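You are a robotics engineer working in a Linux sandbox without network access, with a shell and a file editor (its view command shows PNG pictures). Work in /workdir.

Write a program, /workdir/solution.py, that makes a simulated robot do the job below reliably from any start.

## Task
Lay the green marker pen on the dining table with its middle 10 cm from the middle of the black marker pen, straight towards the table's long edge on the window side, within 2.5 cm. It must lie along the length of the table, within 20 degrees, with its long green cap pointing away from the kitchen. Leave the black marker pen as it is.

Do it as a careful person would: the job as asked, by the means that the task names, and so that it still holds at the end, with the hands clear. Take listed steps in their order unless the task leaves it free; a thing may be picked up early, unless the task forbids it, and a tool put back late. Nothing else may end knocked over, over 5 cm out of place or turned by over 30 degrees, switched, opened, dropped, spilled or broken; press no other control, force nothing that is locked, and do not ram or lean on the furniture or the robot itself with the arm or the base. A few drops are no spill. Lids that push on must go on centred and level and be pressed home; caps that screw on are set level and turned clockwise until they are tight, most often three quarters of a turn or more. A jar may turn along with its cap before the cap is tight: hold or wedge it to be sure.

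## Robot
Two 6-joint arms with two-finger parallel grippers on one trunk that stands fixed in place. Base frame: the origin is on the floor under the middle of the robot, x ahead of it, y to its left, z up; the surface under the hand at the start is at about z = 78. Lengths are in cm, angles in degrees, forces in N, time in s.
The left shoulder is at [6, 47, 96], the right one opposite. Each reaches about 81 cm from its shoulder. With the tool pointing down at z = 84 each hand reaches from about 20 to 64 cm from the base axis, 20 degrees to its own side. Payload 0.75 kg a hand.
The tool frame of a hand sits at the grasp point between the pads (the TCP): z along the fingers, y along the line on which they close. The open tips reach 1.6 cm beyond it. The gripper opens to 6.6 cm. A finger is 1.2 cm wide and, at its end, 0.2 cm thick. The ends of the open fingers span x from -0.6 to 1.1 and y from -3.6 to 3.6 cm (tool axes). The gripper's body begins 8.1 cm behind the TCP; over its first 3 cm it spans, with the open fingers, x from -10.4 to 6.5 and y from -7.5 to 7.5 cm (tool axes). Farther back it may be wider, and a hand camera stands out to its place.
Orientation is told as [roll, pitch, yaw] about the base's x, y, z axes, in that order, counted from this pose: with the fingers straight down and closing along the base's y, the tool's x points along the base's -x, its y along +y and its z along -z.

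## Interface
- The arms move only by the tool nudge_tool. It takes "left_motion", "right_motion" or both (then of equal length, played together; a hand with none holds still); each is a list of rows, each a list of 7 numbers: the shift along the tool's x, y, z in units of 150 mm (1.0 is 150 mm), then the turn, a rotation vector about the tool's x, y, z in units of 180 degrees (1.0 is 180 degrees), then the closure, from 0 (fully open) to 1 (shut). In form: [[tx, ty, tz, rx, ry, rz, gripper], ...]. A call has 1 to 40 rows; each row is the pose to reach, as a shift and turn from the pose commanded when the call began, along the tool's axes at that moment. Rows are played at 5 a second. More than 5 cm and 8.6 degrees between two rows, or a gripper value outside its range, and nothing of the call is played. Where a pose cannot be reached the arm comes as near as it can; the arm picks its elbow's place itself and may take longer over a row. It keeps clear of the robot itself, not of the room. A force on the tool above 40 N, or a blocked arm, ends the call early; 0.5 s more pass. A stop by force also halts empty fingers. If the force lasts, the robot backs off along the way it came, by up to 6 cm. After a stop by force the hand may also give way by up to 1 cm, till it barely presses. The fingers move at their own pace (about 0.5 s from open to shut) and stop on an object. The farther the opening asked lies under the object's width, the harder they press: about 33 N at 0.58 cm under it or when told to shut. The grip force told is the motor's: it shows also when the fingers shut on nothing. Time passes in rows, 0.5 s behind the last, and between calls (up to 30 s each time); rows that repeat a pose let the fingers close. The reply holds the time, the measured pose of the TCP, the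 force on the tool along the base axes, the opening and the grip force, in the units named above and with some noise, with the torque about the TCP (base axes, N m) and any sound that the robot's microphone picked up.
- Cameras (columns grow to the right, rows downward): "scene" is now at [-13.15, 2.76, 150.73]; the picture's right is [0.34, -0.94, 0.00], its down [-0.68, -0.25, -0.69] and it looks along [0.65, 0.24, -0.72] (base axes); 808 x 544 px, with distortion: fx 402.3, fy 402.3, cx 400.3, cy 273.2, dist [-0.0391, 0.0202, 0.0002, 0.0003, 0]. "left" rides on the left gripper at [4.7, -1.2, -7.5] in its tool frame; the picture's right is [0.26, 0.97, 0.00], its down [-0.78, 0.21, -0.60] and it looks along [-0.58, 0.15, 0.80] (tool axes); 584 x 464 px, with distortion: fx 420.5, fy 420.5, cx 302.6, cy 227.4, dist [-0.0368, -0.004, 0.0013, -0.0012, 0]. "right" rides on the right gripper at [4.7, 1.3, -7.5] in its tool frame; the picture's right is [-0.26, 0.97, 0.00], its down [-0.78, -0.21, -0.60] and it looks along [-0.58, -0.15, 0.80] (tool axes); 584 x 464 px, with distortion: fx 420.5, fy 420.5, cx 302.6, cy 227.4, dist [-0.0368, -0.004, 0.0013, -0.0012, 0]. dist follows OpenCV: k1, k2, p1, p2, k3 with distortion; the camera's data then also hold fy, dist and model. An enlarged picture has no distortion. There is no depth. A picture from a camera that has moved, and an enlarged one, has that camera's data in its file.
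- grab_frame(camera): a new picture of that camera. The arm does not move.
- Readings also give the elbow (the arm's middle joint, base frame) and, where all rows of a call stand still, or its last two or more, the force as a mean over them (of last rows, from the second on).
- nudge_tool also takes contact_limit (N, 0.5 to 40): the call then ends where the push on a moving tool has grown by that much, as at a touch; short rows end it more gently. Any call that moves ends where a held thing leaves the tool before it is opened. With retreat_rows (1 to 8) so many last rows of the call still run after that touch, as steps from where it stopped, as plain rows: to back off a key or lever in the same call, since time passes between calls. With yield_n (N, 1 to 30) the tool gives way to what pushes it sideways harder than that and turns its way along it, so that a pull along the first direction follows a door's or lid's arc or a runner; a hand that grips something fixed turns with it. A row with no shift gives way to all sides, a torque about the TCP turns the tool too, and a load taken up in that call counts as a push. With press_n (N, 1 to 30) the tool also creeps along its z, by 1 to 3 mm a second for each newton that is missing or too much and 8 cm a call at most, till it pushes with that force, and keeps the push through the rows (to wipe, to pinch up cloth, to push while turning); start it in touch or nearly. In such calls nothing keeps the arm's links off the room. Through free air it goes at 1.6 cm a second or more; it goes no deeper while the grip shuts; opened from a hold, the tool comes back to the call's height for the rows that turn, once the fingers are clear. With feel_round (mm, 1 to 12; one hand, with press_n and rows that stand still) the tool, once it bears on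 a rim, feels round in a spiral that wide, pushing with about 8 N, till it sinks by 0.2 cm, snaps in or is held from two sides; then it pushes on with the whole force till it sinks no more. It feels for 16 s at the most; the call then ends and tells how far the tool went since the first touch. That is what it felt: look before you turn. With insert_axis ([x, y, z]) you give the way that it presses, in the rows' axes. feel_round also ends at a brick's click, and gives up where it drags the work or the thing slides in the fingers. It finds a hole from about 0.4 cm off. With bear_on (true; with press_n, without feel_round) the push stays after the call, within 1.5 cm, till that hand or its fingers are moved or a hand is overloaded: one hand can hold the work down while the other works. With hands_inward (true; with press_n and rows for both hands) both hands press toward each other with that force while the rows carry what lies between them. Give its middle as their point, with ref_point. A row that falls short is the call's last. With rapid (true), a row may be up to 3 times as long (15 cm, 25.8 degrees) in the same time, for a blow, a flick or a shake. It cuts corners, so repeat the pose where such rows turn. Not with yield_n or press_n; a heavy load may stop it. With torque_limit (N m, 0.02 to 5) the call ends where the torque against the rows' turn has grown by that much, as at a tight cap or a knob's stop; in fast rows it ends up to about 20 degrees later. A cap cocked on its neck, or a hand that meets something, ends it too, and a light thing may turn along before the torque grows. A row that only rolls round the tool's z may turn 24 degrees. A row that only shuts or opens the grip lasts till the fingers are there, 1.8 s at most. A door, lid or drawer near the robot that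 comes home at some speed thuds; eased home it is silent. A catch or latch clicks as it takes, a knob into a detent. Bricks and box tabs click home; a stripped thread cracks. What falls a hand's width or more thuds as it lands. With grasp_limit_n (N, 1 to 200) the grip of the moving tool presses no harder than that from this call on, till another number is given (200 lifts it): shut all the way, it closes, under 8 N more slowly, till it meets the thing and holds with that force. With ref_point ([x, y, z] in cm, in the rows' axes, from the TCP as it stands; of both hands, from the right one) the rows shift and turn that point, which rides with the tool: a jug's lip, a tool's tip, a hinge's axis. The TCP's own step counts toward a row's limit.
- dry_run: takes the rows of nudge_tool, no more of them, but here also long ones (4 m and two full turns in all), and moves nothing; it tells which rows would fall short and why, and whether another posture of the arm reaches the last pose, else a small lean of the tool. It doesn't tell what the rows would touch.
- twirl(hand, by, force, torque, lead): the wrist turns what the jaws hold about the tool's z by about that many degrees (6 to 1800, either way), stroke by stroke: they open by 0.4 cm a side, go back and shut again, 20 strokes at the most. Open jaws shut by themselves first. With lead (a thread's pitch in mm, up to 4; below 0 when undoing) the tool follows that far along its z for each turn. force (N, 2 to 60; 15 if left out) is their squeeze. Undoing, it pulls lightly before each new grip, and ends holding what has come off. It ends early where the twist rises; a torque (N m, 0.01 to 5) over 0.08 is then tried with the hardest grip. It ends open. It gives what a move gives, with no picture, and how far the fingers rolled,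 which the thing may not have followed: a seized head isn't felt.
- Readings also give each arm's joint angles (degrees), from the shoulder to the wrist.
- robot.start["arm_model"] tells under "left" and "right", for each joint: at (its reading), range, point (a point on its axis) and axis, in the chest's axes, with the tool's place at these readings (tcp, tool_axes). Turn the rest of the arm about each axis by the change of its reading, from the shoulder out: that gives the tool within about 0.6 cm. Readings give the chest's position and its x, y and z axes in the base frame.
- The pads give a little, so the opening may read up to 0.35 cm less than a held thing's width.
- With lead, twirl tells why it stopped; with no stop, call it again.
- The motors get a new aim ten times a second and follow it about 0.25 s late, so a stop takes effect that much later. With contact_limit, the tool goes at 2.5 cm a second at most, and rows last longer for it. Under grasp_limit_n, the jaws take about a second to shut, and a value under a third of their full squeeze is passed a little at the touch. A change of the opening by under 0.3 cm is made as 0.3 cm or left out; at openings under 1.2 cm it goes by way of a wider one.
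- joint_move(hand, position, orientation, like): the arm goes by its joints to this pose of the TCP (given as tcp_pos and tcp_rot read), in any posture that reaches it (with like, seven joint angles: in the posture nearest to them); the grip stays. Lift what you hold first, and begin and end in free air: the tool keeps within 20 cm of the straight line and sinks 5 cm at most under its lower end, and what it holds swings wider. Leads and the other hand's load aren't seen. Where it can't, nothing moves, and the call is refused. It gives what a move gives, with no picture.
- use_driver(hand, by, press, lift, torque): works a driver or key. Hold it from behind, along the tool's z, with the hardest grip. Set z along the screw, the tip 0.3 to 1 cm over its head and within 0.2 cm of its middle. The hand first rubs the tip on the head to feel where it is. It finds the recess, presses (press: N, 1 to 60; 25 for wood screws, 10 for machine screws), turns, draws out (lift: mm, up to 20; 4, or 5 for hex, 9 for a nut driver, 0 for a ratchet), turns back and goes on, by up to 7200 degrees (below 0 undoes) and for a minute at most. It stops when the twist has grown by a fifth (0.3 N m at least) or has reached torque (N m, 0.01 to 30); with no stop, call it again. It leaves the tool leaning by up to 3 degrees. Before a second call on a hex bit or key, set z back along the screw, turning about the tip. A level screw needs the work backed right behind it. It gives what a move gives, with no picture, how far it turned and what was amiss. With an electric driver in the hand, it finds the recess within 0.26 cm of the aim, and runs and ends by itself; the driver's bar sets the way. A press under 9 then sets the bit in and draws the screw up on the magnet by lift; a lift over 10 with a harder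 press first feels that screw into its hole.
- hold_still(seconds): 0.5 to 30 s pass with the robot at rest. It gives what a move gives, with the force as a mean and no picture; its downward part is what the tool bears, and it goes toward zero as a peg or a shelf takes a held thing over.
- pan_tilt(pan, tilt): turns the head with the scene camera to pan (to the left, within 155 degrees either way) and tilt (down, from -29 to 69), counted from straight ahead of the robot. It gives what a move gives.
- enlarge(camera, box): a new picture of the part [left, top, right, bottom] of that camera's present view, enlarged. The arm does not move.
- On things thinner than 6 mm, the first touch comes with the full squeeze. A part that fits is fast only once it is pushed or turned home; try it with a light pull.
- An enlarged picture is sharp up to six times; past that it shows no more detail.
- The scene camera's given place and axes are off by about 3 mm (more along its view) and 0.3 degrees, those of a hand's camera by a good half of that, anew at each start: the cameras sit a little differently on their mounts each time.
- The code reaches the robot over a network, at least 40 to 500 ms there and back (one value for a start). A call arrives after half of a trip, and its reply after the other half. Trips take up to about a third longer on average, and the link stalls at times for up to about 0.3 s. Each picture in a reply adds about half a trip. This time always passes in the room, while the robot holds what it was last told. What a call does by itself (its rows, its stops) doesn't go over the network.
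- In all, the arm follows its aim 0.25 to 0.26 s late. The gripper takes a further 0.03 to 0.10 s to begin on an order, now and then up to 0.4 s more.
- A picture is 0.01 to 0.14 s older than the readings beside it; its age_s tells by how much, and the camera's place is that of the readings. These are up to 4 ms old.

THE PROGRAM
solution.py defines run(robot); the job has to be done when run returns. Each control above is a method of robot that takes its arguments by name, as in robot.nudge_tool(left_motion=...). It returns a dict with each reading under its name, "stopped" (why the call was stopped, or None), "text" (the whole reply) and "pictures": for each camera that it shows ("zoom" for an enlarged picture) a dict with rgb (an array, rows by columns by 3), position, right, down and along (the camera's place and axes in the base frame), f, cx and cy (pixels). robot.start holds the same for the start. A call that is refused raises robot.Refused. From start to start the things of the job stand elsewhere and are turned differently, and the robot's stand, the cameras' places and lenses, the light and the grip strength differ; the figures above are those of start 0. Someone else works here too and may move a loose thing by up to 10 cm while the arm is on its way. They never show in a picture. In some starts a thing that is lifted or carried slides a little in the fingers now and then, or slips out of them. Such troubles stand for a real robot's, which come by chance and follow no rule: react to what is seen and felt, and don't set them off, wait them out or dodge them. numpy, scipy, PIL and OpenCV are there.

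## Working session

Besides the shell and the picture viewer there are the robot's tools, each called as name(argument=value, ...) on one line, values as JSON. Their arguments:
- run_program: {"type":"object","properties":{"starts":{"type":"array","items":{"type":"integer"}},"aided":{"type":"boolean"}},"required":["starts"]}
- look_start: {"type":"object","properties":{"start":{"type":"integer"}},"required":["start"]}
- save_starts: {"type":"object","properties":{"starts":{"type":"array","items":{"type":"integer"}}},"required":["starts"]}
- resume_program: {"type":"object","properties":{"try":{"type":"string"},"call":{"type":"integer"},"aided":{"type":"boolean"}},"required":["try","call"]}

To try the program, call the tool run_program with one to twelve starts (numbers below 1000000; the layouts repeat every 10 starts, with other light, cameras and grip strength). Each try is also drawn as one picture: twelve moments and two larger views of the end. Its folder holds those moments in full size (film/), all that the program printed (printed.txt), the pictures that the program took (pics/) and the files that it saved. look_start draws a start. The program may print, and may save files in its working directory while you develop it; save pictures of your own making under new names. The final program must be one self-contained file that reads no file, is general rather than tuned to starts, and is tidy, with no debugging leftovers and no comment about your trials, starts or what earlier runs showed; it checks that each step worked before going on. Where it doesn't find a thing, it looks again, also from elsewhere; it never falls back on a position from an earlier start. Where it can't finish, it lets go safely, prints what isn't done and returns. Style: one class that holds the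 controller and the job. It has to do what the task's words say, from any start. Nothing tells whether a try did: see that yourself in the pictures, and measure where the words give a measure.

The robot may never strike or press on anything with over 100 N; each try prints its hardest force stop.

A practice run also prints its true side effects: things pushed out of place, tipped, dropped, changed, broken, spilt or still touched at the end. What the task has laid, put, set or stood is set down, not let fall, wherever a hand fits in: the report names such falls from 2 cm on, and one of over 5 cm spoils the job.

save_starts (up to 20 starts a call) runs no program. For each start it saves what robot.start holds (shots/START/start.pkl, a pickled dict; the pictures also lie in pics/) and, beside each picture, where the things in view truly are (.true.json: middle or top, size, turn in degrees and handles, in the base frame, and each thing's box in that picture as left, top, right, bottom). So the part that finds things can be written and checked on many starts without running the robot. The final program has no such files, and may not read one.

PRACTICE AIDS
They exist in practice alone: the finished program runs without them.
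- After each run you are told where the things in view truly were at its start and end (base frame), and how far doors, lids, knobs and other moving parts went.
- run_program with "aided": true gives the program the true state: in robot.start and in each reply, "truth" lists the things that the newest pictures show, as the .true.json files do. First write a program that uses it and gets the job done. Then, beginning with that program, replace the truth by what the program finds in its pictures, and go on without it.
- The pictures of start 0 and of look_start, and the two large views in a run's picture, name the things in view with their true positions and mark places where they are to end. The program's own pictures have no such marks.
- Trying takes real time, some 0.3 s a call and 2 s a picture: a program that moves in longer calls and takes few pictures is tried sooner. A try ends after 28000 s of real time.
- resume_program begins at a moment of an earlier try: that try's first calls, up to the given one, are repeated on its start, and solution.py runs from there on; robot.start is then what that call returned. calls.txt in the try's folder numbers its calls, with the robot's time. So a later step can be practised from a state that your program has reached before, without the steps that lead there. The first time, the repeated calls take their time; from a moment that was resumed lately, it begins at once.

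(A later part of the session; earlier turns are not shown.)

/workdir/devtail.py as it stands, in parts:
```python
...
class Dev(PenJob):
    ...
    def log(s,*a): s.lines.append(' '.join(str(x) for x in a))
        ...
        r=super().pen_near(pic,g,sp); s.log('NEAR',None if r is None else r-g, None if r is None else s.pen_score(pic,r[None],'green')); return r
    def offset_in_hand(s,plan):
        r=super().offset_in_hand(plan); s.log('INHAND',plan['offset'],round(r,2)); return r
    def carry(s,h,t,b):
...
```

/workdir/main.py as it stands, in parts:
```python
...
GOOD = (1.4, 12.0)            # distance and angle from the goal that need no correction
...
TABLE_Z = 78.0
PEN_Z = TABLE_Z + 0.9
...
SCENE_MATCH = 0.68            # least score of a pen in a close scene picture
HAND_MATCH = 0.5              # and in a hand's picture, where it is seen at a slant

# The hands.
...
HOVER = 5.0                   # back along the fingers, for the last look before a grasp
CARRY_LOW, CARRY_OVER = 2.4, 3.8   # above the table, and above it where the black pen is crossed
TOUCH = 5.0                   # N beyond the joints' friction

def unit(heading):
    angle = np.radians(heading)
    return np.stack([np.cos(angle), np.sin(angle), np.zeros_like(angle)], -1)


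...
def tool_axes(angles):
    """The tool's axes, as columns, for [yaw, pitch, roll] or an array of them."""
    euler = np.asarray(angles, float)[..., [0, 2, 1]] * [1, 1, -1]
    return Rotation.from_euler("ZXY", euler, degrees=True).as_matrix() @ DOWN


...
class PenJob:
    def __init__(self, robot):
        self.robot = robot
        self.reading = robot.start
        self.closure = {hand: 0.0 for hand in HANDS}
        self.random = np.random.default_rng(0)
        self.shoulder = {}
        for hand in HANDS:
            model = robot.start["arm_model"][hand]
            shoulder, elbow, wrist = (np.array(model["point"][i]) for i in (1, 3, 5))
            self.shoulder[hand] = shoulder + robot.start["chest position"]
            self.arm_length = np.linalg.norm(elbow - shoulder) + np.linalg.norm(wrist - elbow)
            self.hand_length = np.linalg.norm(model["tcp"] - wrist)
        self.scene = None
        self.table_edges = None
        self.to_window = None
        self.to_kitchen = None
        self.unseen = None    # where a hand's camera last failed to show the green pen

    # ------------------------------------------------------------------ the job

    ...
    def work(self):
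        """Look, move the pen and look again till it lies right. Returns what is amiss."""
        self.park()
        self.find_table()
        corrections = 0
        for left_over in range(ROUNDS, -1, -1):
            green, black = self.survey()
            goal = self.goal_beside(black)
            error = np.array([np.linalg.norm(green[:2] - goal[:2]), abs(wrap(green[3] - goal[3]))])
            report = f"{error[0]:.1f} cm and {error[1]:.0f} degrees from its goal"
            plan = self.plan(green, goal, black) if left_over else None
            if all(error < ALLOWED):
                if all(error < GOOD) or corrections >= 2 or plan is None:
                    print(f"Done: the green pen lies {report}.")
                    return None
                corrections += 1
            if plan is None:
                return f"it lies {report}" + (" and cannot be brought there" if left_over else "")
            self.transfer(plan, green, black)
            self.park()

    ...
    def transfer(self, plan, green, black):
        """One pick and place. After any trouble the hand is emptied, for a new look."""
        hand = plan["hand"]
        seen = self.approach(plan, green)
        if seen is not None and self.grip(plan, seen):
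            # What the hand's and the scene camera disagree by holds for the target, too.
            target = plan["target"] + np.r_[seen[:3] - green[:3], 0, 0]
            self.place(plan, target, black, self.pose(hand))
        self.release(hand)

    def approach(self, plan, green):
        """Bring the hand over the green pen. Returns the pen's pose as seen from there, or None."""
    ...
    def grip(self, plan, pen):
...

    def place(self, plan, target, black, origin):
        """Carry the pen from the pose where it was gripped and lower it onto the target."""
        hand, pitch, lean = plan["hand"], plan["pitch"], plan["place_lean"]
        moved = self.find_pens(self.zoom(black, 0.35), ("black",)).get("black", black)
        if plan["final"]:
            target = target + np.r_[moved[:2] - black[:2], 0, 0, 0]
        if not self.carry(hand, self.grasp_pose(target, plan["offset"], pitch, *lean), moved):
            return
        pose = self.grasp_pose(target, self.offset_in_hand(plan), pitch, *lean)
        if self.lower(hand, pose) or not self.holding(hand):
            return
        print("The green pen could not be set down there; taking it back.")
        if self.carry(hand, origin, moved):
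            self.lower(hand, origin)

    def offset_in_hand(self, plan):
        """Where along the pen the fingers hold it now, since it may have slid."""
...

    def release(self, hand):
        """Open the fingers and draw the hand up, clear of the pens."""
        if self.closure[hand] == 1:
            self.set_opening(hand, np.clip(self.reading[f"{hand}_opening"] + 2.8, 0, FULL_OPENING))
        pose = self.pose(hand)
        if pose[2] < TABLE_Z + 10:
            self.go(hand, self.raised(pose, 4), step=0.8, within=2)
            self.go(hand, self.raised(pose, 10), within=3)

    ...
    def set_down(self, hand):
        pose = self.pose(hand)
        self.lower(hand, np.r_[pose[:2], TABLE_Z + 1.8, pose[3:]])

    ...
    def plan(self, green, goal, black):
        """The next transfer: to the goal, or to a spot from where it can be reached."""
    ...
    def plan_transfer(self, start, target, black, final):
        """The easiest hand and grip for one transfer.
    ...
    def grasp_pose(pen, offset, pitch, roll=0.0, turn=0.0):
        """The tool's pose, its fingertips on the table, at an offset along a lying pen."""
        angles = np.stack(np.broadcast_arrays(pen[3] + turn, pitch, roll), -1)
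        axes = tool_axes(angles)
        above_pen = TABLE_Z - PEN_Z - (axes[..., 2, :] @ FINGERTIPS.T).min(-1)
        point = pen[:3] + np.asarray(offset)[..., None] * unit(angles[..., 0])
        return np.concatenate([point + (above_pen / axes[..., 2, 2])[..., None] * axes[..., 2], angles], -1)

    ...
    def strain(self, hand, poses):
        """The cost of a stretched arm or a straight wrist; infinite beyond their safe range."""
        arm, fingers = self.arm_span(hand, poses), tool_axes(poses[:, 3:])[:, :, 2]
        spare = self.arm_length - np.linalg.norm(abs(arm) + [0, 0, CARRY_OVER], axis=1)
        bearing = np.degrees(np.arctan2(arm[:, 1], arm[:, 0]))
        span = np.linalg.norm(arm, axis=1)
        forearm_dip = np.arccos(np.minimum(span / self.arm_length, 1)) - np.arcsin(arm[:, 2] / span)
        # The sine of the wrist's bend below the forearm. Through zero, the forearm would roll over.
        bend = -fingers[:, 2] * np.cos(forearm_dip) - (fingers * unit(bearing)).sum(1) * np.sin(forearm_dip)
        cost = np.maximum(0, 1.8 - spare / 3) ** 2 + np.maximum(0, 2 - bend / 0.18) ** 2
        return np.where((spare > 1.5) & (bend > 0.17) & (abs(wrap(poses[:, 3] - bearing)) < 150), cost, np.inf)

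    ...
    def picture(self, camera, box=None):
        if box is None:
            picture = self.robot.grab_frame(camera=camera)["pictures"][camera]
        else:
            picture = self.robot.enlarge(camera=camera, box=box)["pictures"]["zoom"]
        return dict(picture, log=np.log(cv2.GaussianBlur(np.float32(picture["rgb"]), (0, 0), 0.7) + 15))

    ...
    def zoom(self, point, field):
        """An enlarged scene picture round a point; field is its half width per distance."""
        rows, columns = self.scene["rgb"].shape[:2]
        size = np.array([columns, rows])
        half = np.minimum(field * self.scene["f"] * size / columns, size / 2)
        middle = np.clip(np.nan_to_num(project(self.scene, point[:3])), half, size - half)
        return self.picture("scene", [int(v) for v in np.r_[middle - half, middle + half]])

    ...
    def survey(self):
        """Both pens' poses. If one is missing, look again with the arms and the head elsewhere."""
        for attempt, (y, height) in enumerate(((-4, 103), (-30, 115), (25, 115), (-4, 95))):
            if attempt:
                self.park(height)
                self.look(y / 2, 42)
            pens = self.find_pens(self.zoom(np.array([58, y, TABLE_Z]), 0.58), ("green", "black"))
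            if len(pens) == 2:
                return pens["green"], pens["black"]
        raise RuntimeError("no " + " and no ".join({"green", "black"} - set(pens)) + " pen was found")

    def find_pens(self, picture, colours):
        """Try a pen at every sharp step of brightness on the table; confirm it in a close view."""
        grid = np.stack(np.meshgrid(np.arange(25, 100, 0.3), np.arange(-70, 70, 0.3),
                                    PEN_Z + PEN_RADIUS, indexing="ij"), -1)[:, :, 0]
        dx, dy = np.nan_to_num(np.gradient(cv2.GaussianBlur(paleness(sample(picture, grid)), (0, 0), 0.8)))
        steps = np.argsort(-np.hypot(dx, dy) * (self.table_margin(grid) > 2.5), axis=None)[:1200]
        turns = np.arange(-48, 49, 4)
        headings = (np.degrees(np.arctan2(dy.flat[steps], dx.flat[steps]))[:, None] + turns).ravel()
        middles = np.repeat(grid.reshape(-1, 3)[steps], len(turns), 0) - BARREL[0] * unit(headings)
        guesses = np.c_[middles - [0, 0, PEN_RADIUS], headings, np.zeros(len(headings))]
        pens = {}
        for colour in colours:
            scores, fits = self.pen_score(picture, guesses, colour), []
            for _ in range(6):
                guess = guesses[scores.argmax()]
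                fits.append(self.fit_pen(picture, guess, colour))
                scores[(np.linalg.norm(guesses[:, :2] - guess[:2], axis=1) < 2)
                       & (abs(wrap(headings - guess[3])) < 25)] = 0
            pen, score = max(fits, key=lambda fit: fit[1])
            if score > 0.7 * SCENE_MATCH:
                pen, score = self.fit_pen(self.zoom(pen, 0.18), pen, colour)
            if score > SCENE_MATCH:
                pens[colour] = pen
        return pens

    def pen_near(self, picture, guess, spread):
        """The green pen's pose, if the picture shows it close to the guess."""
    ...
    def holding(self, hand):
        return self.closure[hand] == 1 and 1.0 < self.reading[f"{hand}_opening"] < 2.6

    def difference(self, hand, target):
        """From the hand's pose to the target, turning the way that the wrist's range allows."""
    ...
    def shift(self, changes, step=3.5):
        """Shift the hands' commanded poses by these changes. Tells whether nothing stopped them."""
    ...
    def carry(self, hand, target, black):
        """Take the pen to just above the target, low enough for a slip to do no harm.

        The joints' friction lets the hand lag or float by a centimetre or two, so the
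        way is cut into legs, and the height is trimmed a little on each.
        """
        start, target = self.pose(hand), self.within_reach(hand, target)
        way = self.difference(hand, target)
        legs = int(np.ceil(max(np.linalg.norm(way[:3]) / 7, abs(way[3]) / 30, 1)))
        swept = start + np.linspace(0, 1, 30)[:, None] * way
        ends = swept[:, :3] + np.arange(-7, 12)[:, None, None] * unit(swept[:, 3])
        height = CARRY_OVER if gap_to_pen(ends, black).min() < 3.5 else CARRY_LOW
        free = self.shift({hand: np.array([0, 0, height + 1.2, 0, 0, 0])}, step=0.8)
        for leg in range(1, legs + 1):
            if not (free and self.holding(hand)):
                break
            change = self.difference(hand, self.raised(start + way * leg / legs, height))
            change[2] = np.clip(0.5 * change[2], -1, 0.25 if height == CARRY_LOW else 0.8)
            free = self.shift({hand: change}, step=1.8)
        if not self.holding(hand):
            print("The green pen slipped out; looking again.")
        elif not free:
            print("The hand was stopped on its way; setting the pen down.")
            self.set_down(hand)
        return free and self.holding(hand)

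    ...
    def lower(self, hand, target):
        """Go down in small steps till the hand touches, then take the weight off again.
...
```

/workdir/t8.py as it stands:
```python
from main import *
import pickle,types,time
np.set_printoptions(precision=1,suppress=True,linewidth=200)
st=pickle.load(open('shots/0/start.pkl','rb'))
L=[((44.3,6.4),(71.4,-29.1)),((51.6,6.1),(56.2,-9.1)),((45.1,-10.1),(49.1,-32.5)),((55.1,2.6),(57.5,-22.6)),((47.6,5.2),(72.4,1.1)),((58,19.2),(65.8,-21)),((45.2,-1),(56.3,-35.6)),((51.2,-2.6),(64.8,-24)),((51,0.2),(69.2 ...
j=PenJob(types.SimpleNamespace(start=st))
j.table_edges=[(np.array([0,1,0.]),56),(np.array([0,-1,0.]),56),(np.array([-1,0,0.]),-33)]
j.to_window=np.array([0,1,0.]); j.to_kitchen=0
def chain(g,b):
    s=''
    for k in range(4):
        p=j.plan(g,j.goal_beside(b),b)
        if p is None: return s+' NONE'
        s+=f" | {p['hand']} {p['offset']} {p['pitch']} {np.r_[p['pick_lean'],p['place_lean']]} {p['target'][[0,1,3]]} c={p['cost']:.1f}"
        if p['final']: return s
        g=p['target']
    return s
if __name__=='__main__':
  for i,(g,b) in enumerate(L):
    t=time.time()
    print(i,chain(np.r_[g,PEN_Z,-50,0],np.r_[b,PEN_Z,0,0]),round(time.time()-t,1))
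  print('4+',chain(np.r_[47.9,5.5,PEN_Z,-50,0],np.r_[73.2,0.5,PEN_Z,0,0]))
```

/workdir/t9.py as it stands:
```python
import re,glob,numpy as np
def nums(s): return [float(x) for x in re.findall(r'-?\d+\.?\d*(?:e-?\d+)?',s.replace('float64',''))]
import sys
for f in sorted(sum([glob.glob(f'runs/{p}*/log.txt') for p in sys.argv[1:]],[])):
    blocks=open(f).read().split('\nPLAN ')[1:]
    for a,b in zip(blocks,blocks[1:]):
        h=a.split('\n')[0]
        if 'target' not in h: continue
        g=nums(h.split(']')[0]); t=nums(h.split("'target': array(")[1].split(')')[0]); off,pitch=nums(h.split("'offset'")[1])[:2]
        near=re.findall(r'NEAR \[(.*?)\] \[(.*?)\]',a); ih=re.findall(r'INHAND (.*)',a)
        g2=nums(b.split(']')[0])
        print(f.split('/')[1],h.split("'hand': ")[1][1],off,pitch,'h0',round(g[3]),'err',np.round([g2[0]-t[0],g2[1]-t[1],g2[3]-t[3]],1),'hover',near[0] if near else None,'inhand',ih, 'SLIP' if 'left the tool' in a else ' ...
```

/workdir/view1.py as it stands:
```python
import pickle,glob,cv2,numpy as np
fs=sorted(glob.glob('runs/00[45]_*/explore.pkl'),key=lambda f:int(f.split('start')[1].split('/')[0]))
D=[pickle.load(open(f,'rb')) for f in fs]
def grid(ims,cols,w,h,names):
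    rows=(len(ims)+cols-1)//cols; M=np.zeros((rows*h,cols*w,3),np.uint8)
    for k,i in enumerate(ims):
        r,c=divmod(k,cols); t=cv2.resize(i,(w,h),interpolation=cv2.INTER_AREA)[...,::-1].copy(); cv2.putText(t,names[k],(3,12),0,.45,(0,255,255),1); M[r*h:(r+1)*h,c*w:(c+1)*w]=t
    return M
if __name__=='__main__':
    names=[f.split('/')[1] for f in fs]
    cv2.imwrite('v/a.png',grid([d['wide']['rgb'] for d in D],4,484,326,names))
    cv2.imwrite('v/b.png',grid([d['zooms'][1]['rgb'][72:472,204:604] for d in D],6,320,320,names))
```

```bash
cd /workdir && python3 - <<'EOF'
s=open('main.py').read()
def rep(a,b):
    global s
    assert s.count(a)==1,(s.count(a),a)
    s=s.replace(a,b)
def between(a,b,new):
    global s
    i=s.index(a); j=s.index(b,i); s=s[:i]+new+s[j:]

rep('''HAND_MATCH = 0.5              # and in a hand's picture, where it is seen at a slant
''','''CLUTTERED_MATCH = 0.86        # the same with an arm in view, whose parts can look like a pen
HAND_MATCH = 0.5              # the same in a hand's picture, where it is seen at a slant
''')
rep('''CARRY_LOW, CARRY_OVER = 2.4, 3.8   # above the table, and above it where the black pen is crossed
''','''CARRY_LOW, CARRY_OVER = 1.2, 2.7   # least lift of a carried pen; more where the black pen is crossed
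SAG = 2.4                     # how far friction can hold the hand below its command
''')
rep('''        self.unseen = None    # where a hand's camera last failed to show the green pen
''','''        self.unseen = None    # where a hand's camera last failed to show the green pen
        self.fell = False     # whether the green pen last left the fingers by slipping
''')
rep('''                if all(error < GOOD) or corrections >= 2 or plan is None:
''','''                if plan is None or not self.fell and (all(error < GOOD) or corrections >= 2):
''')
between('''        if seen is not None and self.grip(plan, seen):''','''        self.release(hand)

    def approach''','''        if seen is not None and self.grip(plan, seen):
            # What the hand's and the scene camera disagree by holds for the target, too.
            self.place(plan, plan["target"] + seen - green, black)
            self.fell = not self.holding(hand)
            if self.fell:
                print("The green pen slipped out; looking for it, to set it down properly.")
''')
between('''    def place(self, plan, target, black, origin):''','''    def release(self, hand):''','''    def place(self, plan, target, black):
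        """Carry the gripped pen and lower it onto the target."""
        hand, offset, pitch, lean = plan["hand"], plan["offset"], plan["pitch"], plan["place_lean"]
        origin, gripped_at = self.pose(hand), self.middle_in_hand(plan)
        black_now = self.black_pen_now(black)
        if plan["final"]:
            target = target + np.r_[black_now[:2] - black[:2], 0, 0, 0]
        if not self.carry(hand, self.grasp_pose(target, offset, pitch, *lean), black_now):
            return
        slide = np.nan_to_num(self.middle_in_hand(plan) - gripped_at)
        if self.lower(hand, self.grasp_pose(target, offset - slide, pitch, *lean)) or not self.holding(hand):
            return
        print("The green pen could not be set down there; taking it back.")
        if self.carry(hand, origin, black_now):
            self.lower(hand, origin)

    def black_pen_now(self, black):
        """Someone may have moved the black pen. If the arm hides it, the last sight of it stands."""
        seen = self.find_pens(self.zoom(black, 0.35), ("black",), CLUTTERED_MATCH).get("black", black)
        return seen if np.linalg.norm(seen[:2] - black[:2]) < 12 else black

    def middle_in_hand(self, plan):
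        """How far along its axis the held pen is from its planned place in the fingers; NaN if unseen."""
        hand = plan["hand"]
        lying = np.array([0, 0, PEN_Z, 0, 0])
        planned, pose = self.grasp_pose(lying, plan["offset"], plan["pitch"]), self.pose(hand)
        turn = tool_axes(pose[3:]) @ tool_axes(planned[3:]).T
        middle, axis = pose[:3] + turn @ (lying[:3] - planned[:3]), turn[:, 0]
        guess = np.r_[middle, np.degrees([np.arctan2(axis[1], axis[0]), np.arcsin(axis[2])])]
        seen = self.pen_near(self.picture(hand), guess, [1.1, 1.1, 0.5, 3, 6])
        return np.nan if seen is None else (seen[:3] - middle) @ axis

''')
rep('''self.zoom(np.array([58, y, TABLE_Z]), 0.58), ("green", "black"))''','''self.zoom(np.array([58, y, TABLE_Z]), 0.58), ("green", "black"), SCENE_MATCH)''')
rep('''    def find_pens(self, picture, colours):''','''    def find_pens(self, picture, colours, least_score):''')
rep('''            if score > 0.7 * SCENE_MATCH:''','''            if score > least_score - 0.2:''')
rep('''            if score > SCENE_MATCH:''','''            if score > least_score:''')
rep('''abs(arm) + [0, 0, CARRY_OVER], axis=1)''','''abs(arm) + [0, 0, CARRY_LOW + SAG], axis=1)''')
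between('''        free = self.shift({hand: np.array([0, 0, height + 1.2''','''        return free and self.holding(hand)''','''        free = self.shift({hand: np.array([0, 0, height + SAG, 0, 0, 0])}, step=0.8)
        for leg in range(1, legs + 1):
            if not (free and self.holding(hand)):
                break
            change = self.difference(hand, start + way * leg / legs)
            lift = -change[2]
            change[2] = np.clip(0.5 * (np.clip(lift, height, height + 1.2) - lift), -1, 0.3)
            free = self.shift({hand: change}, step=1.8)
        if self.holding(hand) and not free:
            print("The hand was stopped on its way; setting the pen down.")
            self.set_down(hand)
''')
open('main.py','w').write(s)
d=open('devtail.py').read()
d=d.replace('''    def offset_in_hand(s,plan):
        r=super().offset_in_hand(plan); s.log('INHAND',plan['offset'],round(r,2)); return r''','''    def middle_in_hand(s,plan):
        r=super().middle_in_hand(plan); s.log('INHAND',round(float(r),2)); return r
    def black_pen_now(s,b):
        r=super().black_pen_now(b)
        if np.linalg.norm(r[:2]-b[:2])>0.5: print('BLACK MOVED',b,r)
        return r''')
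open('devtail.py','w').write(d)
EOF
sed -i 's/("green","black"))/("green","black"),SCENE_MATCH)/; s/('"'green','black'"'))$/('"'green','black'"'),SCENE_MATCH)/' t4.py
cat main.py devtail.py > solution.py; python3 -c "import solution"; python3 t8.py | cut -c1-150
```

```text
0  | left 0.0 15.0 [0. 0. 0. 0.] [46.  4.  0.] c=0.2 | right -4.0 40.0 [0. 0. 0. 0.] [ 71.4 -19.1   0. ] c=2.0 4.7
1  | left -4.0 30.0 [ 0.  0. -6.  0.] [56.2  0.9  0. ] c=2.0 0.9
2  | right 0.0 0.0 [0. 0. 0. 0.] [ 49.1 -22.5   0. ] c=0.0 1.5
3  | left -2.0 25.0 [0. 0. 0. 0.] [46.  0.  0.] c=0.7 | right -1.0 25.0 [0. 0. 0. 0.] [ 57.5 -12.6   0. ] c=0.6 3.9
4  | left -1.0 10.0 [0. 0. 0. 0.] [50.  8.  0.] c=0.2 | left -5.0 40.0 [ 0.  0. -6. -4.] [72.4 11.1  0. ] c=4.0 5.5
5  | left 0.0 15.0 [0. 0. 0. 0.] [46.  4.  0.] c=0.2 | right -4.0 40.0 [0. 0. 0. 0.] [ 65.8 -11.    0. ] c=2.0 4.3
6  | right 0.0 -5.0 [6. 0. 6. 0.] [ 56.3 -25.6   0. ] c=3.0 1.6
7  | left -1.0 30.0 [0. 0. 0. 0.] [46.  0.  0.] c=0.8 | right -2.0 35.0 [0. 0. 0. 0.] [ 64.8 -14.    0. ] c=1.2 4.7
8  | left -1.0 25.0 [0. 0. 0. 0.] [46.  0.  0.] c=0.6 | right -2.0 40.0 [0. 0. 6. 0.] [ 69.2 -14.6   0. ] c=2.0 4.5
9  | left -1.0 25.0 [0. 0. 0. 0.] [46.  0.  0.] c=0.6 | right -1.0 25.0 [0. 0. 0. 0.] [ 62.  -18.1   0. ] c=0.6 4.3
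4+  | left -1.0 10.0 [0. 0. 0. 0.] [50.  8.  0.] c=0.2 | left -5.0 40.0 [  0.   0. -12.   0.] [73.2 10.5  0. ] c=4.7
```

run_program(starts=[25,29,35,37,38,39,40,42,43,45,46,47])

```text
start 25: the program ran to its end; ended at 168 s after 110 calls; force stops 0; side effects: none; picture: runs/011_start25/film.png
truly, at the start (base frame, cm): marker pen middle [58.0, 19.2, 78.9], turned 130.0 degrees; marker pen middle [65.8, -21.0, 78.9], turned -180.0 degrees
truly, at the end (base frame, cm): marker pen middle [66.2, -11.5, 78.9], turned -179.0 degrees
T [ 58.85  18.34 -50.11] [ 66.75 -22.27   0.09] left 0.0 15.0 [0. 0. 0. 0.] [46.   4.  -0.5]
T [46.07  4.12 -1.9 ] [ 66.75 -22.27   0.1 ] right -4.0 40.0 [0. 0. 0. 0.] [ 66.84 -12.27  -0.5 ]
STOP 96.8 stopped in row 4 (right hand): the held thing left the tool; the commanded pose is now the measured one
The green pen slipped out; looking for it, to set it down properly.
T [51.15  0.48 -4.24] [ 66.75 -22.27   0.09] right -4.0 40.0 [0. 0. 0. 0.] [ 66.84 -12.27  -0.5 ]
Done: the green pen lies 0.5 cm and 1 degrees from its goal.

start 29: the program ran to its end; ended at 98 s after 79 calls; force stops 0; side effects: none; picture: runs/011_start29/film.png
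truly, at the start (base frame, cm): marker pen middle [51.1, 5.7, 78.9], turned 130.0 degrees; marker pen middle [62.0, -28.1, 78.9], turned -180.0 degrees
truly, at the end (base frame, cm): marker pen middle [61.8, -18.2, 78.9], turned 180.0 degrees; marker pen middle [62.0, -28.1, 78.9], turned -180.0 degrees
T [ 50.72   5.8  -49.85] [ 61.8  -28.1    0.34] left -1.0 25.0 [0. 0. 0. 0.] [46.  0.  0.]
T [46.12 -0.41  0.01] [ 61.8  -28.1    0.34] right -1.0 25.0 [0. 0. 0. 0.] [ 61.8 -18.1   0. ]
Done: the green pen lies 0.3 cm and 1 degrees from its goal.

start 35: the program ran to its end; ended at 105 s after 86 calls; force stops 0; side effects: none; picture: runs/011_start35/film.png
truly, at the start (base frame, cm): marker pen middle [58.0, 19.2, 78.9], turned 130.0 degrees
truly, at the end (base frame, cm): marker pen middle [66.1, -11.1, 78.9], turned 180.0 degrees
T [ 58.09  19.66 -50.53] [ 66.04 -20.51   0.61] left 0.0 15.0 [0. 0. 0. 0.] [46.   4.   0.5]
T [46.33  3.77  1.7 ] [ 66.04 -20.5    0.58] right -2.0 40.0 [0. 0. 6. 0.] [ 65.95 -10.5    0.5 ]
Done: the green pen lies 0.4 cm and 1 degrees from its goal.

start 37: the program ran to its end; ended at 117 s after 87 calls; force stops 0; side effects: none; picture: runs/011_start37/film.png
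truly, at the start (base frame, cm): marker pen middle [51.2, -2.6, 78.9], turned 130.0 degrees; marker pen middle [64.8, -24.0, 78.9], turned -180.0 degrees
truly, at the end (base frame, cm): marker pen middle [65.4, -13.9, 78.9], turned -179.0 degrees
T [ 50.79  -2.87 -50.49] [ 64.41 -24.35   0.26] left -2.0 30.0 [0. 0. 0. 0.] [50.  0.  0.]
T [50.13 -0.48  2.17] [ 64.42 -24.35   0.23] right -1.0 35.0 [0. 0. 0. 0.] [ 64.42 -14.35   0.  ]
Done: the green pen lies 0.6 cm and 0 degrees from its goal.

start 38: the program ran to its end; ended at 155 s after 129 calls; force stops 0; side effects: none; picture: runs/011_start38/film.png
truly, at the start (base frame, cm): marker pen middle [51.0, 0.2, 78.9], turned 130.0 degrees; marker pen middle [69.2, -24.6, 78.9], turned -180.0 degrees
truly, at the end (base frame, cm): marker pen middle [69.0, -14.3, 78.9], turned 180.0 degrees; dining table top top [116.0, -7.5, 78.0], turned 90.0 degrees
T [ 51.55   0.23 -50.55] [ 69.81 -24.73   0.24] left -1.0 25.0 [0. 0. 0. 0.] [46.  0.  0.]
T [46.2  -0.19  1.39] [ 69.81 -24.73   0.21] right -4.0 35.0 [0. 0. 6. 0.] [ 69.81 -14.73   0.  ]
T [ 71.33 -14.84  -1.35] [ 69.81 -24.73   0.21] right -4.0 45.0 [0. 0. 0. 0.] [ 69.81 -14.73   0.  ]
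Done: the green pen lies 0.4 cm and 1 degrees from its goal.

start 39: the program ran to its end; ended at 101 s after 82 calls; force stops 0; side effects: none; picture: runs/011_start39/film.png
truly, at the start (base frame, cm): marker pen middle [51.1, 5.7, 78.9], turned 130.0 degrees; marker pen middle [62.0, -28.1, 78.9], turned -180.0 degrees
truly, at the end (base frame, cm): marker pen middle [62.9, -18.3, 78.9], turned -180.0 degrees; marker pen middle [62.0, -28.1, 78.9], turned -180.0 degrees
T [ 51.64   6.21 -49.83] [ 62.7  -27.91   0.21] left -1.0 25.0 [0. 0. 0. 0.] [46.  0.  0.]
T [45.65 -0.96  0.09] [ 62.7  -27.91   0.21] right -1.0 25.0 [0. 0. 0. 0.] [ 62.7  -17.91   0.  ]
Done: the green pen lies 0.8 cm and 0 degrees from its goal.

start 40: the program ran to its end; ended at 120 s after 84 calls; force stops 0; side effects: none; picture: runs/011_start40/film.png
truly, at the start (base frame, cm): marker pen middle [44.3, 6.4, 78.9], turned 130.0 degrees; marker pen middle [71.4, -29.1, 78.9], turned -180.0 degrees
truly, at the end (base frame, cm): marker pen middle [71.1, -18.8, 78.9], turned -177.0 degrees
T [ 43.97   6.32 -50.48] [ 71.01 -29.33  -0.06] left 0.0 15.0 [0. 0. 0. 0.] [46.  4.  0.]
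T [45.53  3.54 -0.29] [ 70.99 -29.24  -0.97] right -4.0 35.0 [0. 0. 0. 0.] [ 70.99 -19.24   0.  ]
Done: the green pen lies 0.4 cm and 3 degrees from its goal.

start 42: the program ran to its end; ended at 54 s after 45 calls; force stops 0; side effects: none; picture: runs/011_start42/film.png
truly, at the start (base frame, cm): marker pen middle [45.1, -10.1, 78.9], turned 130.0 degrees; marker pen middle [49.1, -32.5, 78.9], turned -180.0 degrees
truly, at the end (base frame, cm): marker pen middle [49.1, -22.5, 78.9], turned -178.0 degrees; marker pen middle [49.1, -32.5, 78.9], turned -180.0 degrees
T [ 45.15  -9.69 -50.35] [ 49.28 -32.07  -0.99] right 0.0 0.0 [0. 0. 0. 0.] [ 49.19 -22.07   0.5 ]
Done: the green pen lies 0.1 cm and 1 degrees from its goal.

start 43: the program ran to its end; ended at 115 s after 96 calls; force stops 0; side effects: none; picture: runs/011_start43/film.png
truly, at the start (base frame, cm): marker pen middle [55.1, 2.6, 78.9], turned 130.0 degrees; marker pen middle [57.5, -22.6, 78.9], turned -180.0 degrees
truly, at the end (base frame, cm): marker pen middle [58.1, -12.1, 78.8], turned -179.0 degrees; marker pen middle [57.5, -22.6, 78.9], turned -180.0 degrees
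T [ 55.1    2.63 -49.77] [ 57.77 -22.78   0.67] left -2.0 25.0 [0. 0. 0. 0.] [46.  0.  0.]
T [46.71  0.6  -0.5 ] [ 57.78 -22.74   1.23] right -2.0 25.0 [0. 0. 0. 0.] [ 57.78 -12.74   0.  ]
Done: the green pen lies 0.9 cm and 0 degrees from its goal.

start 45: the program ran to its end; ended at 130 s after 105 calls; force stops 0; side effects: none; picture: runs/011_start45/film.png
truly, at the start (base frame, cm): marker pen middle [58.0, 19.2, 78.9], turned 130.0 degrees
truly, at the end (base frame, cm): marker pen middle [67.0, -11.4, 78.9], turned -177.0 degrees
T [ 58.58  18.9  -50.59] [ 66.41 -21.42   0.06] left 0.0 15.0 [0. 0. 0. 0.] [46.  4.  0.]
T [45.95  3.94  0.87] [ 66.41 -21.42   0.27] right -2.0 40.0 [0. 0. 6. 0.] [ 66.41 -11.42   0.  ]
STOP 74.9 stopped in row 4 (right hand): the held thing left the tool; the commanded pose is now the measured one
The green pen slipped out; looking for it, to set it down properly.
T [53.2  -1.21  6.04] [ 66.41 -21.42   0.02] right -2.0 40.0 [0. 0. 6. 0.] [ 66.41 -11.42   0.  ]
Done: the green pen lies 1.3 cm and 3 degrees from its goal.

start 46: the program ran to its end; ended at 61 s after 41 calls; force stops 0; side effects: none; picture: runs/011_start46/film.png
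truly, at the start (base frame, cm): marker pen middle [45.2, -1.0, 78.9], turned 130.0 degrees; marker pen middle [56.3, -35.6, 78.9], turned -180.0 degrees
truly, at the end (base frame, cm): marker pen middle [56.2, -25.8, 78.9], turned -178.0 degrees; marker pen middle [56.3, -35.6, 78.9], turned -180.0 degrees; potted fern middle [23.2, 83.6, 115.0], turned 90.0 degrees
T [ 45.24  -1.43 -50.42] [ 56.39 -36.13  -0.02] right 0.0 -5.0 [6. 0. 6. 0.] [ 56.39 -26.13   0.  ]
Done: the green pen lies 0.2 cm and 1 degrees from its goal.

start 47: the program ran to its end; ended at 103 s after 79 calls; force stops 0; side effects: none; picture: runs/011_start47/film.png
truly, at the start (base frame, cm): marker pen middle [51.2, -2.6, 78.9], turned 130.0 degrees; marker pen middle [64.8, -24.0, 78.9], turned -180.0 degrees
truly, at the end (base frame, cm): marker pen middle [65.3, -14.0, 78.9], turned 180.0 degrees
T [ 51.1   -2.78 -50.45] [ 64.8  -24.28   0.28] left -2.0 30.0 [0. 0. 0. 0.] [50.  0.  0.]
T [50.21 -0.11  6.42] [ 64.8  -24.27   0.26] right -1.0 35.0 [0. 0. 0. 0.] [ 64.8  -14.27   0.  ]
Done: the green pen lies 0.4 cm and 1 degrees from its goal.
```

```bash
cd /workdir && python3 t9.py 011; for r in 011_start25 011_start45; do grep -B12 -A1 "CARRY end False" runs/$r/log.txt | grep -v -E "     J|fit" | cut -c1-200; done
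python3 - <<'EOF'
import re,glob
for f in sorted(glob.glob('/workdir/runs/011*/log.txt')):
    out=[]
    for blk in re.findall(r'CARRY from (.*?)CARRY end',open(f).read(),re.S):
        z0=float(blk.split(']')[0].strip('[ ').split()[2])
        out.append([round(float(m.split()[2])-z0,1) for m in re.findall(r'-> \[ *(.*?)\]',blk)])
    fz=max(float(m.split(',')[2]) for m in re.findall(r'F=\[(.*?)\]',open(f).read()))
    print(f.split('/')[-2],out,fz)
EOF
```

```text
011_start25 l 0.0 15.0 h0 -50 err [ 0.1  0.1 -1.4] hover ('-0.51  0.5  -0.1  -5.42  2.84', '0.87') inhand ['-0.31', '-0.08'] 
011_start25 r -4.0 40.0 h0 -2 err [-15.7  12.8  -3.7] hover ('-0.47  1.05  0.41  3.05  0.75', '0.67') inhand ['0.47'] SLIP
011_start25 r -4.0 40.0 h0 -4 err [ 0.3 -0.4  0.9] hover ('0.43 0.87 0.01 3.94 1.78', '0.73') inhand ['-0.42', '-0.13'] 
011_start29 l -1.0 25.0 h0 -50 err [ 0.1 -0.4  0. ] hover (' 0.22  0.15 -0.06 -0.15 -1.34', '0.89') inhand ['0.3', '-0.02'] 
011_start29 r -1.0 25.0 h0 0 err [-0.3  0.1 -0.9] hover (' 0.44  0.27 -0.1   2.52  2.8 ', '0.81') inhand ['-0.9', '-0.4'] 
011_start35 l 0.0 15.0 h0 -51 err [ 0.3 -0.2  1.2] hover (' 0.22 -1.08 -0.33 -3.51  2.67', '0.87') inhand ['-0.47', '-0.42'] 
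011_start35 r -2.0 40.0 h0 2 err [ 0.4  0.  -0.6] hover ('-0.38 -0.58  0.63  1.45  0.38', '0.82') inhand ['0.39', '0.54'] 
011_start37 l -2.0 30.0 h0 -50 err [ 0.1 -0.5  2.2] hover (' 0.16  0.2   0.32  1.78 -1.01', '0.88') inhand ['0.46', '0.54'] 
011_start37 r -1.0 35.0 h0 2 err [ 0.6  0.2 -0. ] hover ('0.54 0.51 0.26 0.96 1.58', '0.76') inhand ['-0.03', '-0.25'] 
011_start38 l -1.0 25.0 h0 -51 err [ 0.2 -0.2  1.4] hover ('-0.5   0.17  0.03  4.96 -0.88', '0.86') inhand ['0.09', '-0.1'] 
011_start38 r -4.0 35.0 h0 1 err [ 1.5 -0.1 -1.4] hover ('-0.76 -1.58 -0.23 -4.47 -2.73', '0.73') inhand ['0.22', '-0.58'] 
011_start38 r -4.0 45.0 h0 -1 err [-0.2  0.4 -0.6] hover ('-1.92 -1.56 -0.26 -4.17 -3.36', '0.7') inhand ['-0.82', 'nan'] 
011_start39 l -1.0 25.0 h0 -50 err [-0.4 -1.   0.1] hover ('-0.41 -0.59 -0.35  0.28 -0.87', '0.85') inhand ['-0.16', '0.07'] 
011_start39 r -1.0 25.0 h0 0 err [ 0.8  0.  -0.5] hover (' 0.05 -0.17  0.    2.95  2.26', '0.82') inhand ['-0.03', '-0.41'] 
011_start40 l 0.0 15.0 h0 -50 err [-0.5 -0.5 -0.3] hover (' 0.4   0.03 -0.25 -2.28 -0.9 ', '0.91') inhand ['-0.21', '-0.1'] 
011_start40 r -4.0 35.0 h0 0 err [-0.3  0.2  2.7] hover ('0.79 1.54 0.86 5.12 3.46', '0.72') inhand ['-0.84', '-0.44'] 
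011_start42 r 0.0 0.0 h0 -50 err [0.1 0.  0.6] hover ('-0.13 -0.51 -0.09  0.96 -1.43', '0.98') inhand ['0.13', '0.24'] 
011_start43 l -2.0 25.0 h0 -50 err [ 0.7  0.6 -0.5] hover ('-0.67  0.02  0.48 -6.18 -1.45', '0.84') inhand ['0.1', '-0.16'] 
011_start43 r -2.0 25.0 h0 0 err [ 0.5  0.7 -0.3] hover ('-0.31  0.95 -0.01 -1.8  -0.39', '0.84') inhand ['0.46', '0.28'] 
011_start45 l 0.0 15.0 h0 -51 err [-0.  -0.1  0.9] hover ('-0.43 -0.26  0.14 -3.88  1.07', '0.9') inhand ['-0.34', '-0.04'] 
011_start45 r -2.0 40.0 h0 1 err [-13.2  10.2   6. ] hover (' 0.32 -0.   -0.    2.7   2.26', '0.72') inhand ['-0.22'] SLIP
011_start45 r -2.0 40.0 h0 6 err [ 1.2 -0.3  2.9] hover ('-0.07 -0.03 -0.05  3.79  0.87', '0.7') inhand ['-0.48', '-1.31'] 
011_start46 r 0.0 -5.0 h0 -50 err [-0.2 -0.   0.6] hover ('-0.43  0.22 -0.1   1.73 -1.12', '0.97') inhand ['-0.07', '-0.05'] 
011_start47 l -2.0 30.0 h0 -50 err [ 0.2 -0.1  6.4] hover (' 0.28 -0.2   0.24  1.56  0.98', '0.86') inhand ['0.03', '-0.22'] 
011_start47 r -1.0 35.0 h0 6 err [ 0.4  0.  -0.7] hover (' 0.62  0.41  0.2  -0.    1.98', '0.79') inhand ['-0.33', '-0.49'] 
  pic 15 scene [412, 257, 567, 361]
CARRY from [40.9   5.34 80.19  1.26 40.    0.31]
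  t=94.3 right d=[0.  0.  3.6 0.  0.  0. ] -> [40.68  4.86 81.34  1.38 38.92 -1.63] F=[2.9, 8.1, -8.0] op=1.78 
  t=96.8 right d=[ 5.37 -3.71  0.04  0.2   1.08  1.86] -> [46.04  1.35 81.95  1.47 40.01  0.92] F=[2.9, 4.9, -0.3] op=0.0 stopped in row 4 (right hand): the held thing left the tool; the commanded pos
CARRY end False
  grip 2.8 2.84 0.1 [46.03  1.31 81.94  1.27 40.01  0.92] [0.7, -0.2, 1.0] None
  pic 15 scene [408, 259, 553, 356]
CARRY from [43.46  3.91 80.15  3.84 39.9  -0.08]
  t=71.5 right d=[0.  0.  3.6 0.  0.  0. ] -> [43.17  3.43 81.13  3.9  38.62 -1.88] F=[3.1, 6.1, -8.8] op=1.86 
  t=73.0 right d=[ 5.37 -3.42  0.08 -0.35  1.3   3.32] -> [48.54  0.18 81.57  3.08 40.02  1.76] F=[14.2, 24.0, -7.1] op=1.86 
  t=74.9 right d=[ 5.09 -4.07  0.    0.19 -0.07  1.2 ] -> [53.54 -3.97 81.48  3.36 39.56  2.85] F=[-10.9, -14.2, -0.5] op=0.0 stopped in row 4 (right hand): the held thing left the tool; the commanded
CARRY end False
  grip 2.8 2.81 0.1 [53.64 -3.97 81.54  3.29 39.77  3.  ] [6.2, 8.2, 0.2] None
011_start25 [[0.5, 1.1, 1.1, 3.2], [1.2, 1.8], [0.8, 1.0, 1.0, 2.7]] 13.3
011_start29 [[0.7, 3.0, 3.3], [0.5, 1.5, 1.4, 1.4, 3.4]] 11.2
011_start35 [[0.7, 1.2, 2.0, 3.5], [0.8, 1.2, 1.3, 1.5, 3.7]] 15.2
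011_start37 [[0.5, 1.7, 3.6], [0.5, 1.2, 1.1, 3.5]] 12.1
011_start38 [[0.2, 1.0, 3.6], [1.4, 1.6, 1.9, 3.4, 3.0], [0.6, 1.3]] 13.6
011_start39 [[0.9, 3.2, 3.0], [0.9, 1.6, 1.5, 2.1, 3.5]] 13.1
011_start40 [[1.2, 3.5, 2.9], [0.5, 1.0, 1.3, 1.1, 3.8, 3.1]] 12.6
011_start42 [[0.6, 1.5, 1.5]] 13.7
011_start43 [[0.3, 1.3, 2.2], [0.2, 1.2, 1.2, 1.1]] 12.4
011_start45 [[0.6, 1.3, 1.3, 3.5], [1.0, 1.4, 1.3], [1.0, 1.3, 2.5, 3.3]] 13.7
011_start46 [[0.7, 1.5, 1.6, 1.5, 3.1]] 10.1
011_start47 [[0.6, 1.8, 3.8], [0.3, 1.2, 1.8, 3.3]] 11.1
```

```bash
cd /workdir && python3 - <<'EOF'
s=open('main.py').read()
a='''        slide = np.nan_to_num(self.middle_in_hand(plan) - gripped_at)
        if self.lower(hand, self.grasp_pose(target, offset - slide, pitch, *lean)) or not self.holding(hand):
'''
b='''        slide = self.middle_in_hand(plan) - gripped_at
        if abs(slide) > LEAST_SLIDE:
            offset -= slide
        if self.lower(hand, self.grasp_pose(target, offset, pitch, *lean)) or not self.holding(hand):
'''
assert a in s
s=s.replace(a,b)
s=s.replace('''TOUCH = 5.0 ''','''LEAST_SLIDE = 1.0             # a smaller slide in the fingers is within the error of seeing it
TOUCH = 5.0 ''')
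open('main.py','w').write(s)
EOF
cat > t10.py <<'EOF'
from t8 import *
import sys
rng=np.random.default_rng(int(sys.argv[2]))
for n in range(int(sys.argv[3])):
    i=n%10; g,b=L[i]
    a=rng.uniform(0,360); d=10*unit(a)[:2]
    h=-50+rng.uniform(-40,40) if sys.argv[1]=='near' else rng.uniform(-180,180)
    g=np.r_[np.array(g)+d*(1 if sys.argv[1]=='near' else 0.5),PEN_Z,h,0]; b=np.r_[b,PEN_Z,0,0]
    c=chain(g,b)
    print(i,g[[0,1,3]],c.count('|'),c if 'NONE' in c or c.count('|')>2 else '',flush=True)
EOF
(OMP_NUM_THREADS=1 python3 t10.py near 0 50 > a.txt &  OMP_NUM_THREADS=1 python3 t10.py any 1 50 > b.txt; wait); grep -c . a.txt b.txt; grep -E "NONE|\|" a.txt | cut -c1-250; echo; grep -E "NONE|\|" b.txt | cut -c1-250
```

```text
a.txt:50
b.txt:50

7 [  53.     2.1 -150.6] 3  | left 0.0 -20.0 [12. -8.  0.  0.] [46. 12.  0.] c=13.2 | left -1.0 25.0 [0. 0. 0. 0.] [46.  0.  0.] c=0.6 | right -2.0 35.0 [0. 0. 0. 0.] [ 64.8 -14.    0. ] c=1.2
8 [ 54.1  -3.7 130.1] 0  NONE
9 [ 53.4   1.3 138.8] 0  NONE
3 [  57.4   -1.8 -120.8] 0  NONE
```

```bash
cd /workdir && cat > t11.py <<'EOF'
from t8 import *
# best final-transfer cost from any relay spot, for a grid of goals
spots=[np.array([x,y,PEN_Z,0,0.]) for x,y in ((46,4),(46,-8),(50,8),(50,-12),(54,16),(54,-16))]
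ys=np.arange(-32,21,4)
print('    ',' '.join(f'{y:4d}' for y in ys))
for x in range(44,84,3):
    row=[]
    for y in ys:
        goal=np.array([x,y,PEN_Z,0,0.]); b=goal-[0,10,0,0,0]
        c=min(j.plan_transfer(s,goal,b,True)['cost'] for s in spots)
        row.append(f'{c:4.1f}')
    print(f'{x:4d}',' '.join(row),flush=True)
EOF
python3 t11.py
```

```text
      -32  -28  -24  -20  -16  -12   -8   -4    0    4    8   12   16   20
  44  0.0  0.0  0.0  0.0  0.0  0.0  0.0  0.1  0.4  0.1  0.1  0.1  0.1  0.1
  47  0.0  0.0  0.0  0.0  0.0  0.0  0.1  0.2  0.7  0.2  0.1  0.1  0.1  0.1
  50  0.0  0.0  0.0  0.0  0.0  0.0  0.2  0.5  1.0  0.5  0.2  0.1  0.1  0.1
  53  0.0  0.0  0.0  0.0  0.0  0.1  0.4  0.8  1.5  0.8  0.4  0.1  0.1  0.1
  56  0.0  0.0  0.0  0.1  0.1  0.4  0.7  1.2  2.1  1.2  0.7  0.4  0.1  0.1
  59  0.0  0.0  0.1  0.2  0.4  0.6  1.1  1.7  2.8  1.7  1.1  0.6  0.4  0.2
  62  0.1  0.1  0.2  0.4  0.6  1.0  1.5  2.4  3.8  2.4  1.5  1.0  0.6  0.4
  65  0.2  0.3  0.5  0.7  1.0  1.5  2.2  3.3  5.1  3.3  2.2  1.5  1.0  0.7
  68  0.5  0.6  0.8  1.1  1.5  2.1  3.0  4.7  inf  4.7  3.0  2.1  1.5  1.1
  71  0.8  1.0  1.2  1.6  2.2  3.0  4.5  inf  inf  inf  4.5  3.0  2.2  1.6
  74  1.2  1.5  1.9  2.4  3.1  4.5  inf  inf  inf  inf  inf  4.6  3.1  2.4
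  77  2.0  2.2  2.7  3.5  5.2  inf  inf  inf  inf  inf  inf  inf  5.2  3.5
  80  2.7  3.2  4.1  inf  inf  inf  inf  inf  inf  inf  inf  inf  inf  inf
  83  4.5  inf  inf  inf  inf  inf  inf  inf  inf  inf  inf  inf  inf  inf
```

```bash
cd /workdir && cat > t12.py <<'EOF'
from t8 import *
spots=[np.array([x,y,PEN_Z,0,0.]) for x,y in ((50,8),(54,12),(54,16))]
ys=np.arange(8.5,13,0.5)
print('    ',' '.join(f'{y:4.1f}' for y in ys))
for x in np.arange(72,76.1,0.5):
    row=[]
    for y in ys:
        goal=np.array([x,y,PEN_Z,0,0.]); b=goal-[0,10,0,0,0]
        c=min(j.plan_transfer(s,goal,b,True)['cost'] for s in spots)
        row.append(f'{c:4.1f}')
    print(f'{x:4.1f}',' '.join(row),flush=True)
EOF
python3 t12.py; grep -h "^T " runs/0{07,08,10,11}*/printed.txt | head -0; python3 - <<'EOF'
import re,glob,numpy as np
L=[(71.4,-29.1),(56.2,-9.1),(49.1,-32.5),(57.5,-22.6),(72.4,1.1),(65.8,-21),(56.3,-35.6),(64.8,-24),(69.2,-24.6),(62,-28.1)]
E={}
for f in glob.glob('/workdir/runs/0[01][0178]_*/printed.txt'):
    n=int(f.split('start')[1].split('/')[0]); m=re.search(r'^T \[.*?\] \[(.*?)\]',open(f).read(),re.M)
    if m: E[n]=np.array([float(x) for x in m.group(1).split()[:2]])-L[n%10]
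E=np.array(list(E.values())); print(len(E),E.mean(0),E.std(0),abs(E).max(0))
EOF
```

```text
      8.5  9.0  9.5 10.0 10.5 11.0 11.5 12.0 12.5
72.0  4.9  4.6  4.4  4.2  4.0  3.8  3.6  3.4  3.2
72.5  5.2  5.0  4.7  4.5  4.3  4.1  3.9  3.7  3.5
73.0  6.6  5.3  5.1  4.8  4.6  4.4  4.2  4.0  3.8
73.5  inf  6.7  5.4  5.2  4.9  4.7  4.5  4.3  4.1
74.0  inf  inf  inf  6.6  5.3  5.1  4.8  4.6  4.4
74.5  inf  inf  inf  inf  6.7  6.5  5.2  4.9  4.7
75.0  inf  inf  inf  inf  inf  inf  6.6  5.4  5.2
75.5  inf  inf  inf  inf  inf  inf  inf  inf  6.6
76.0  inf  inf  inf  inf  inf  inf  inf  inf  inf
25 [ 0.1332 -0.1452] [0.41601654 0.43675274] [0.95 1.27]
```

```bash
cd /workdir && cat > faketail.py <<'EOF'

class Fake(Dev):
    n=0
    def survey(s):
        g,b=super().survey(); s.n+=1
        if s.n==1:
            k=int(np.argmin([np.hypot(b[0]-x,b[1]-y) for x,y in [(71.4,-29.1),(56.2,-9.1),(49.1,-32.5),(57.5,-22.6),(72.4,1.1),(65.8,-21),(56.3,-35.6),(64.8,-24),(69.2,-24.6),(62,-28.1)]]))
            along,across,turn,bx,by={1:(-4,0,0,0,0),2:(0,2.5,12,0,0),6:(0,0,0,-4,5),4:(0,7,0,0,0),3:(-7.8,0,0,0,0),9:(2.5,0,0,0,0)}[k]
            print('FAKE',along,across,turn,bx,by)
            g=g+np.r_[along*unit(g[3])+across*unit(g[3]+90),turn,0]; b=b+[bx,by,0,0,0]
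        return g,b
def run(robot):
    d=Fake(robot)
    try: d.run()
    finally:
        _pk.dump(d.pics,open('pics.pkl','wb')); open('log.txt','w').write('\n'.join(d.lines)+'\n')
EOF
cat main.py devtail.py faketail.py > solution.py
```

```text
(no output)
```

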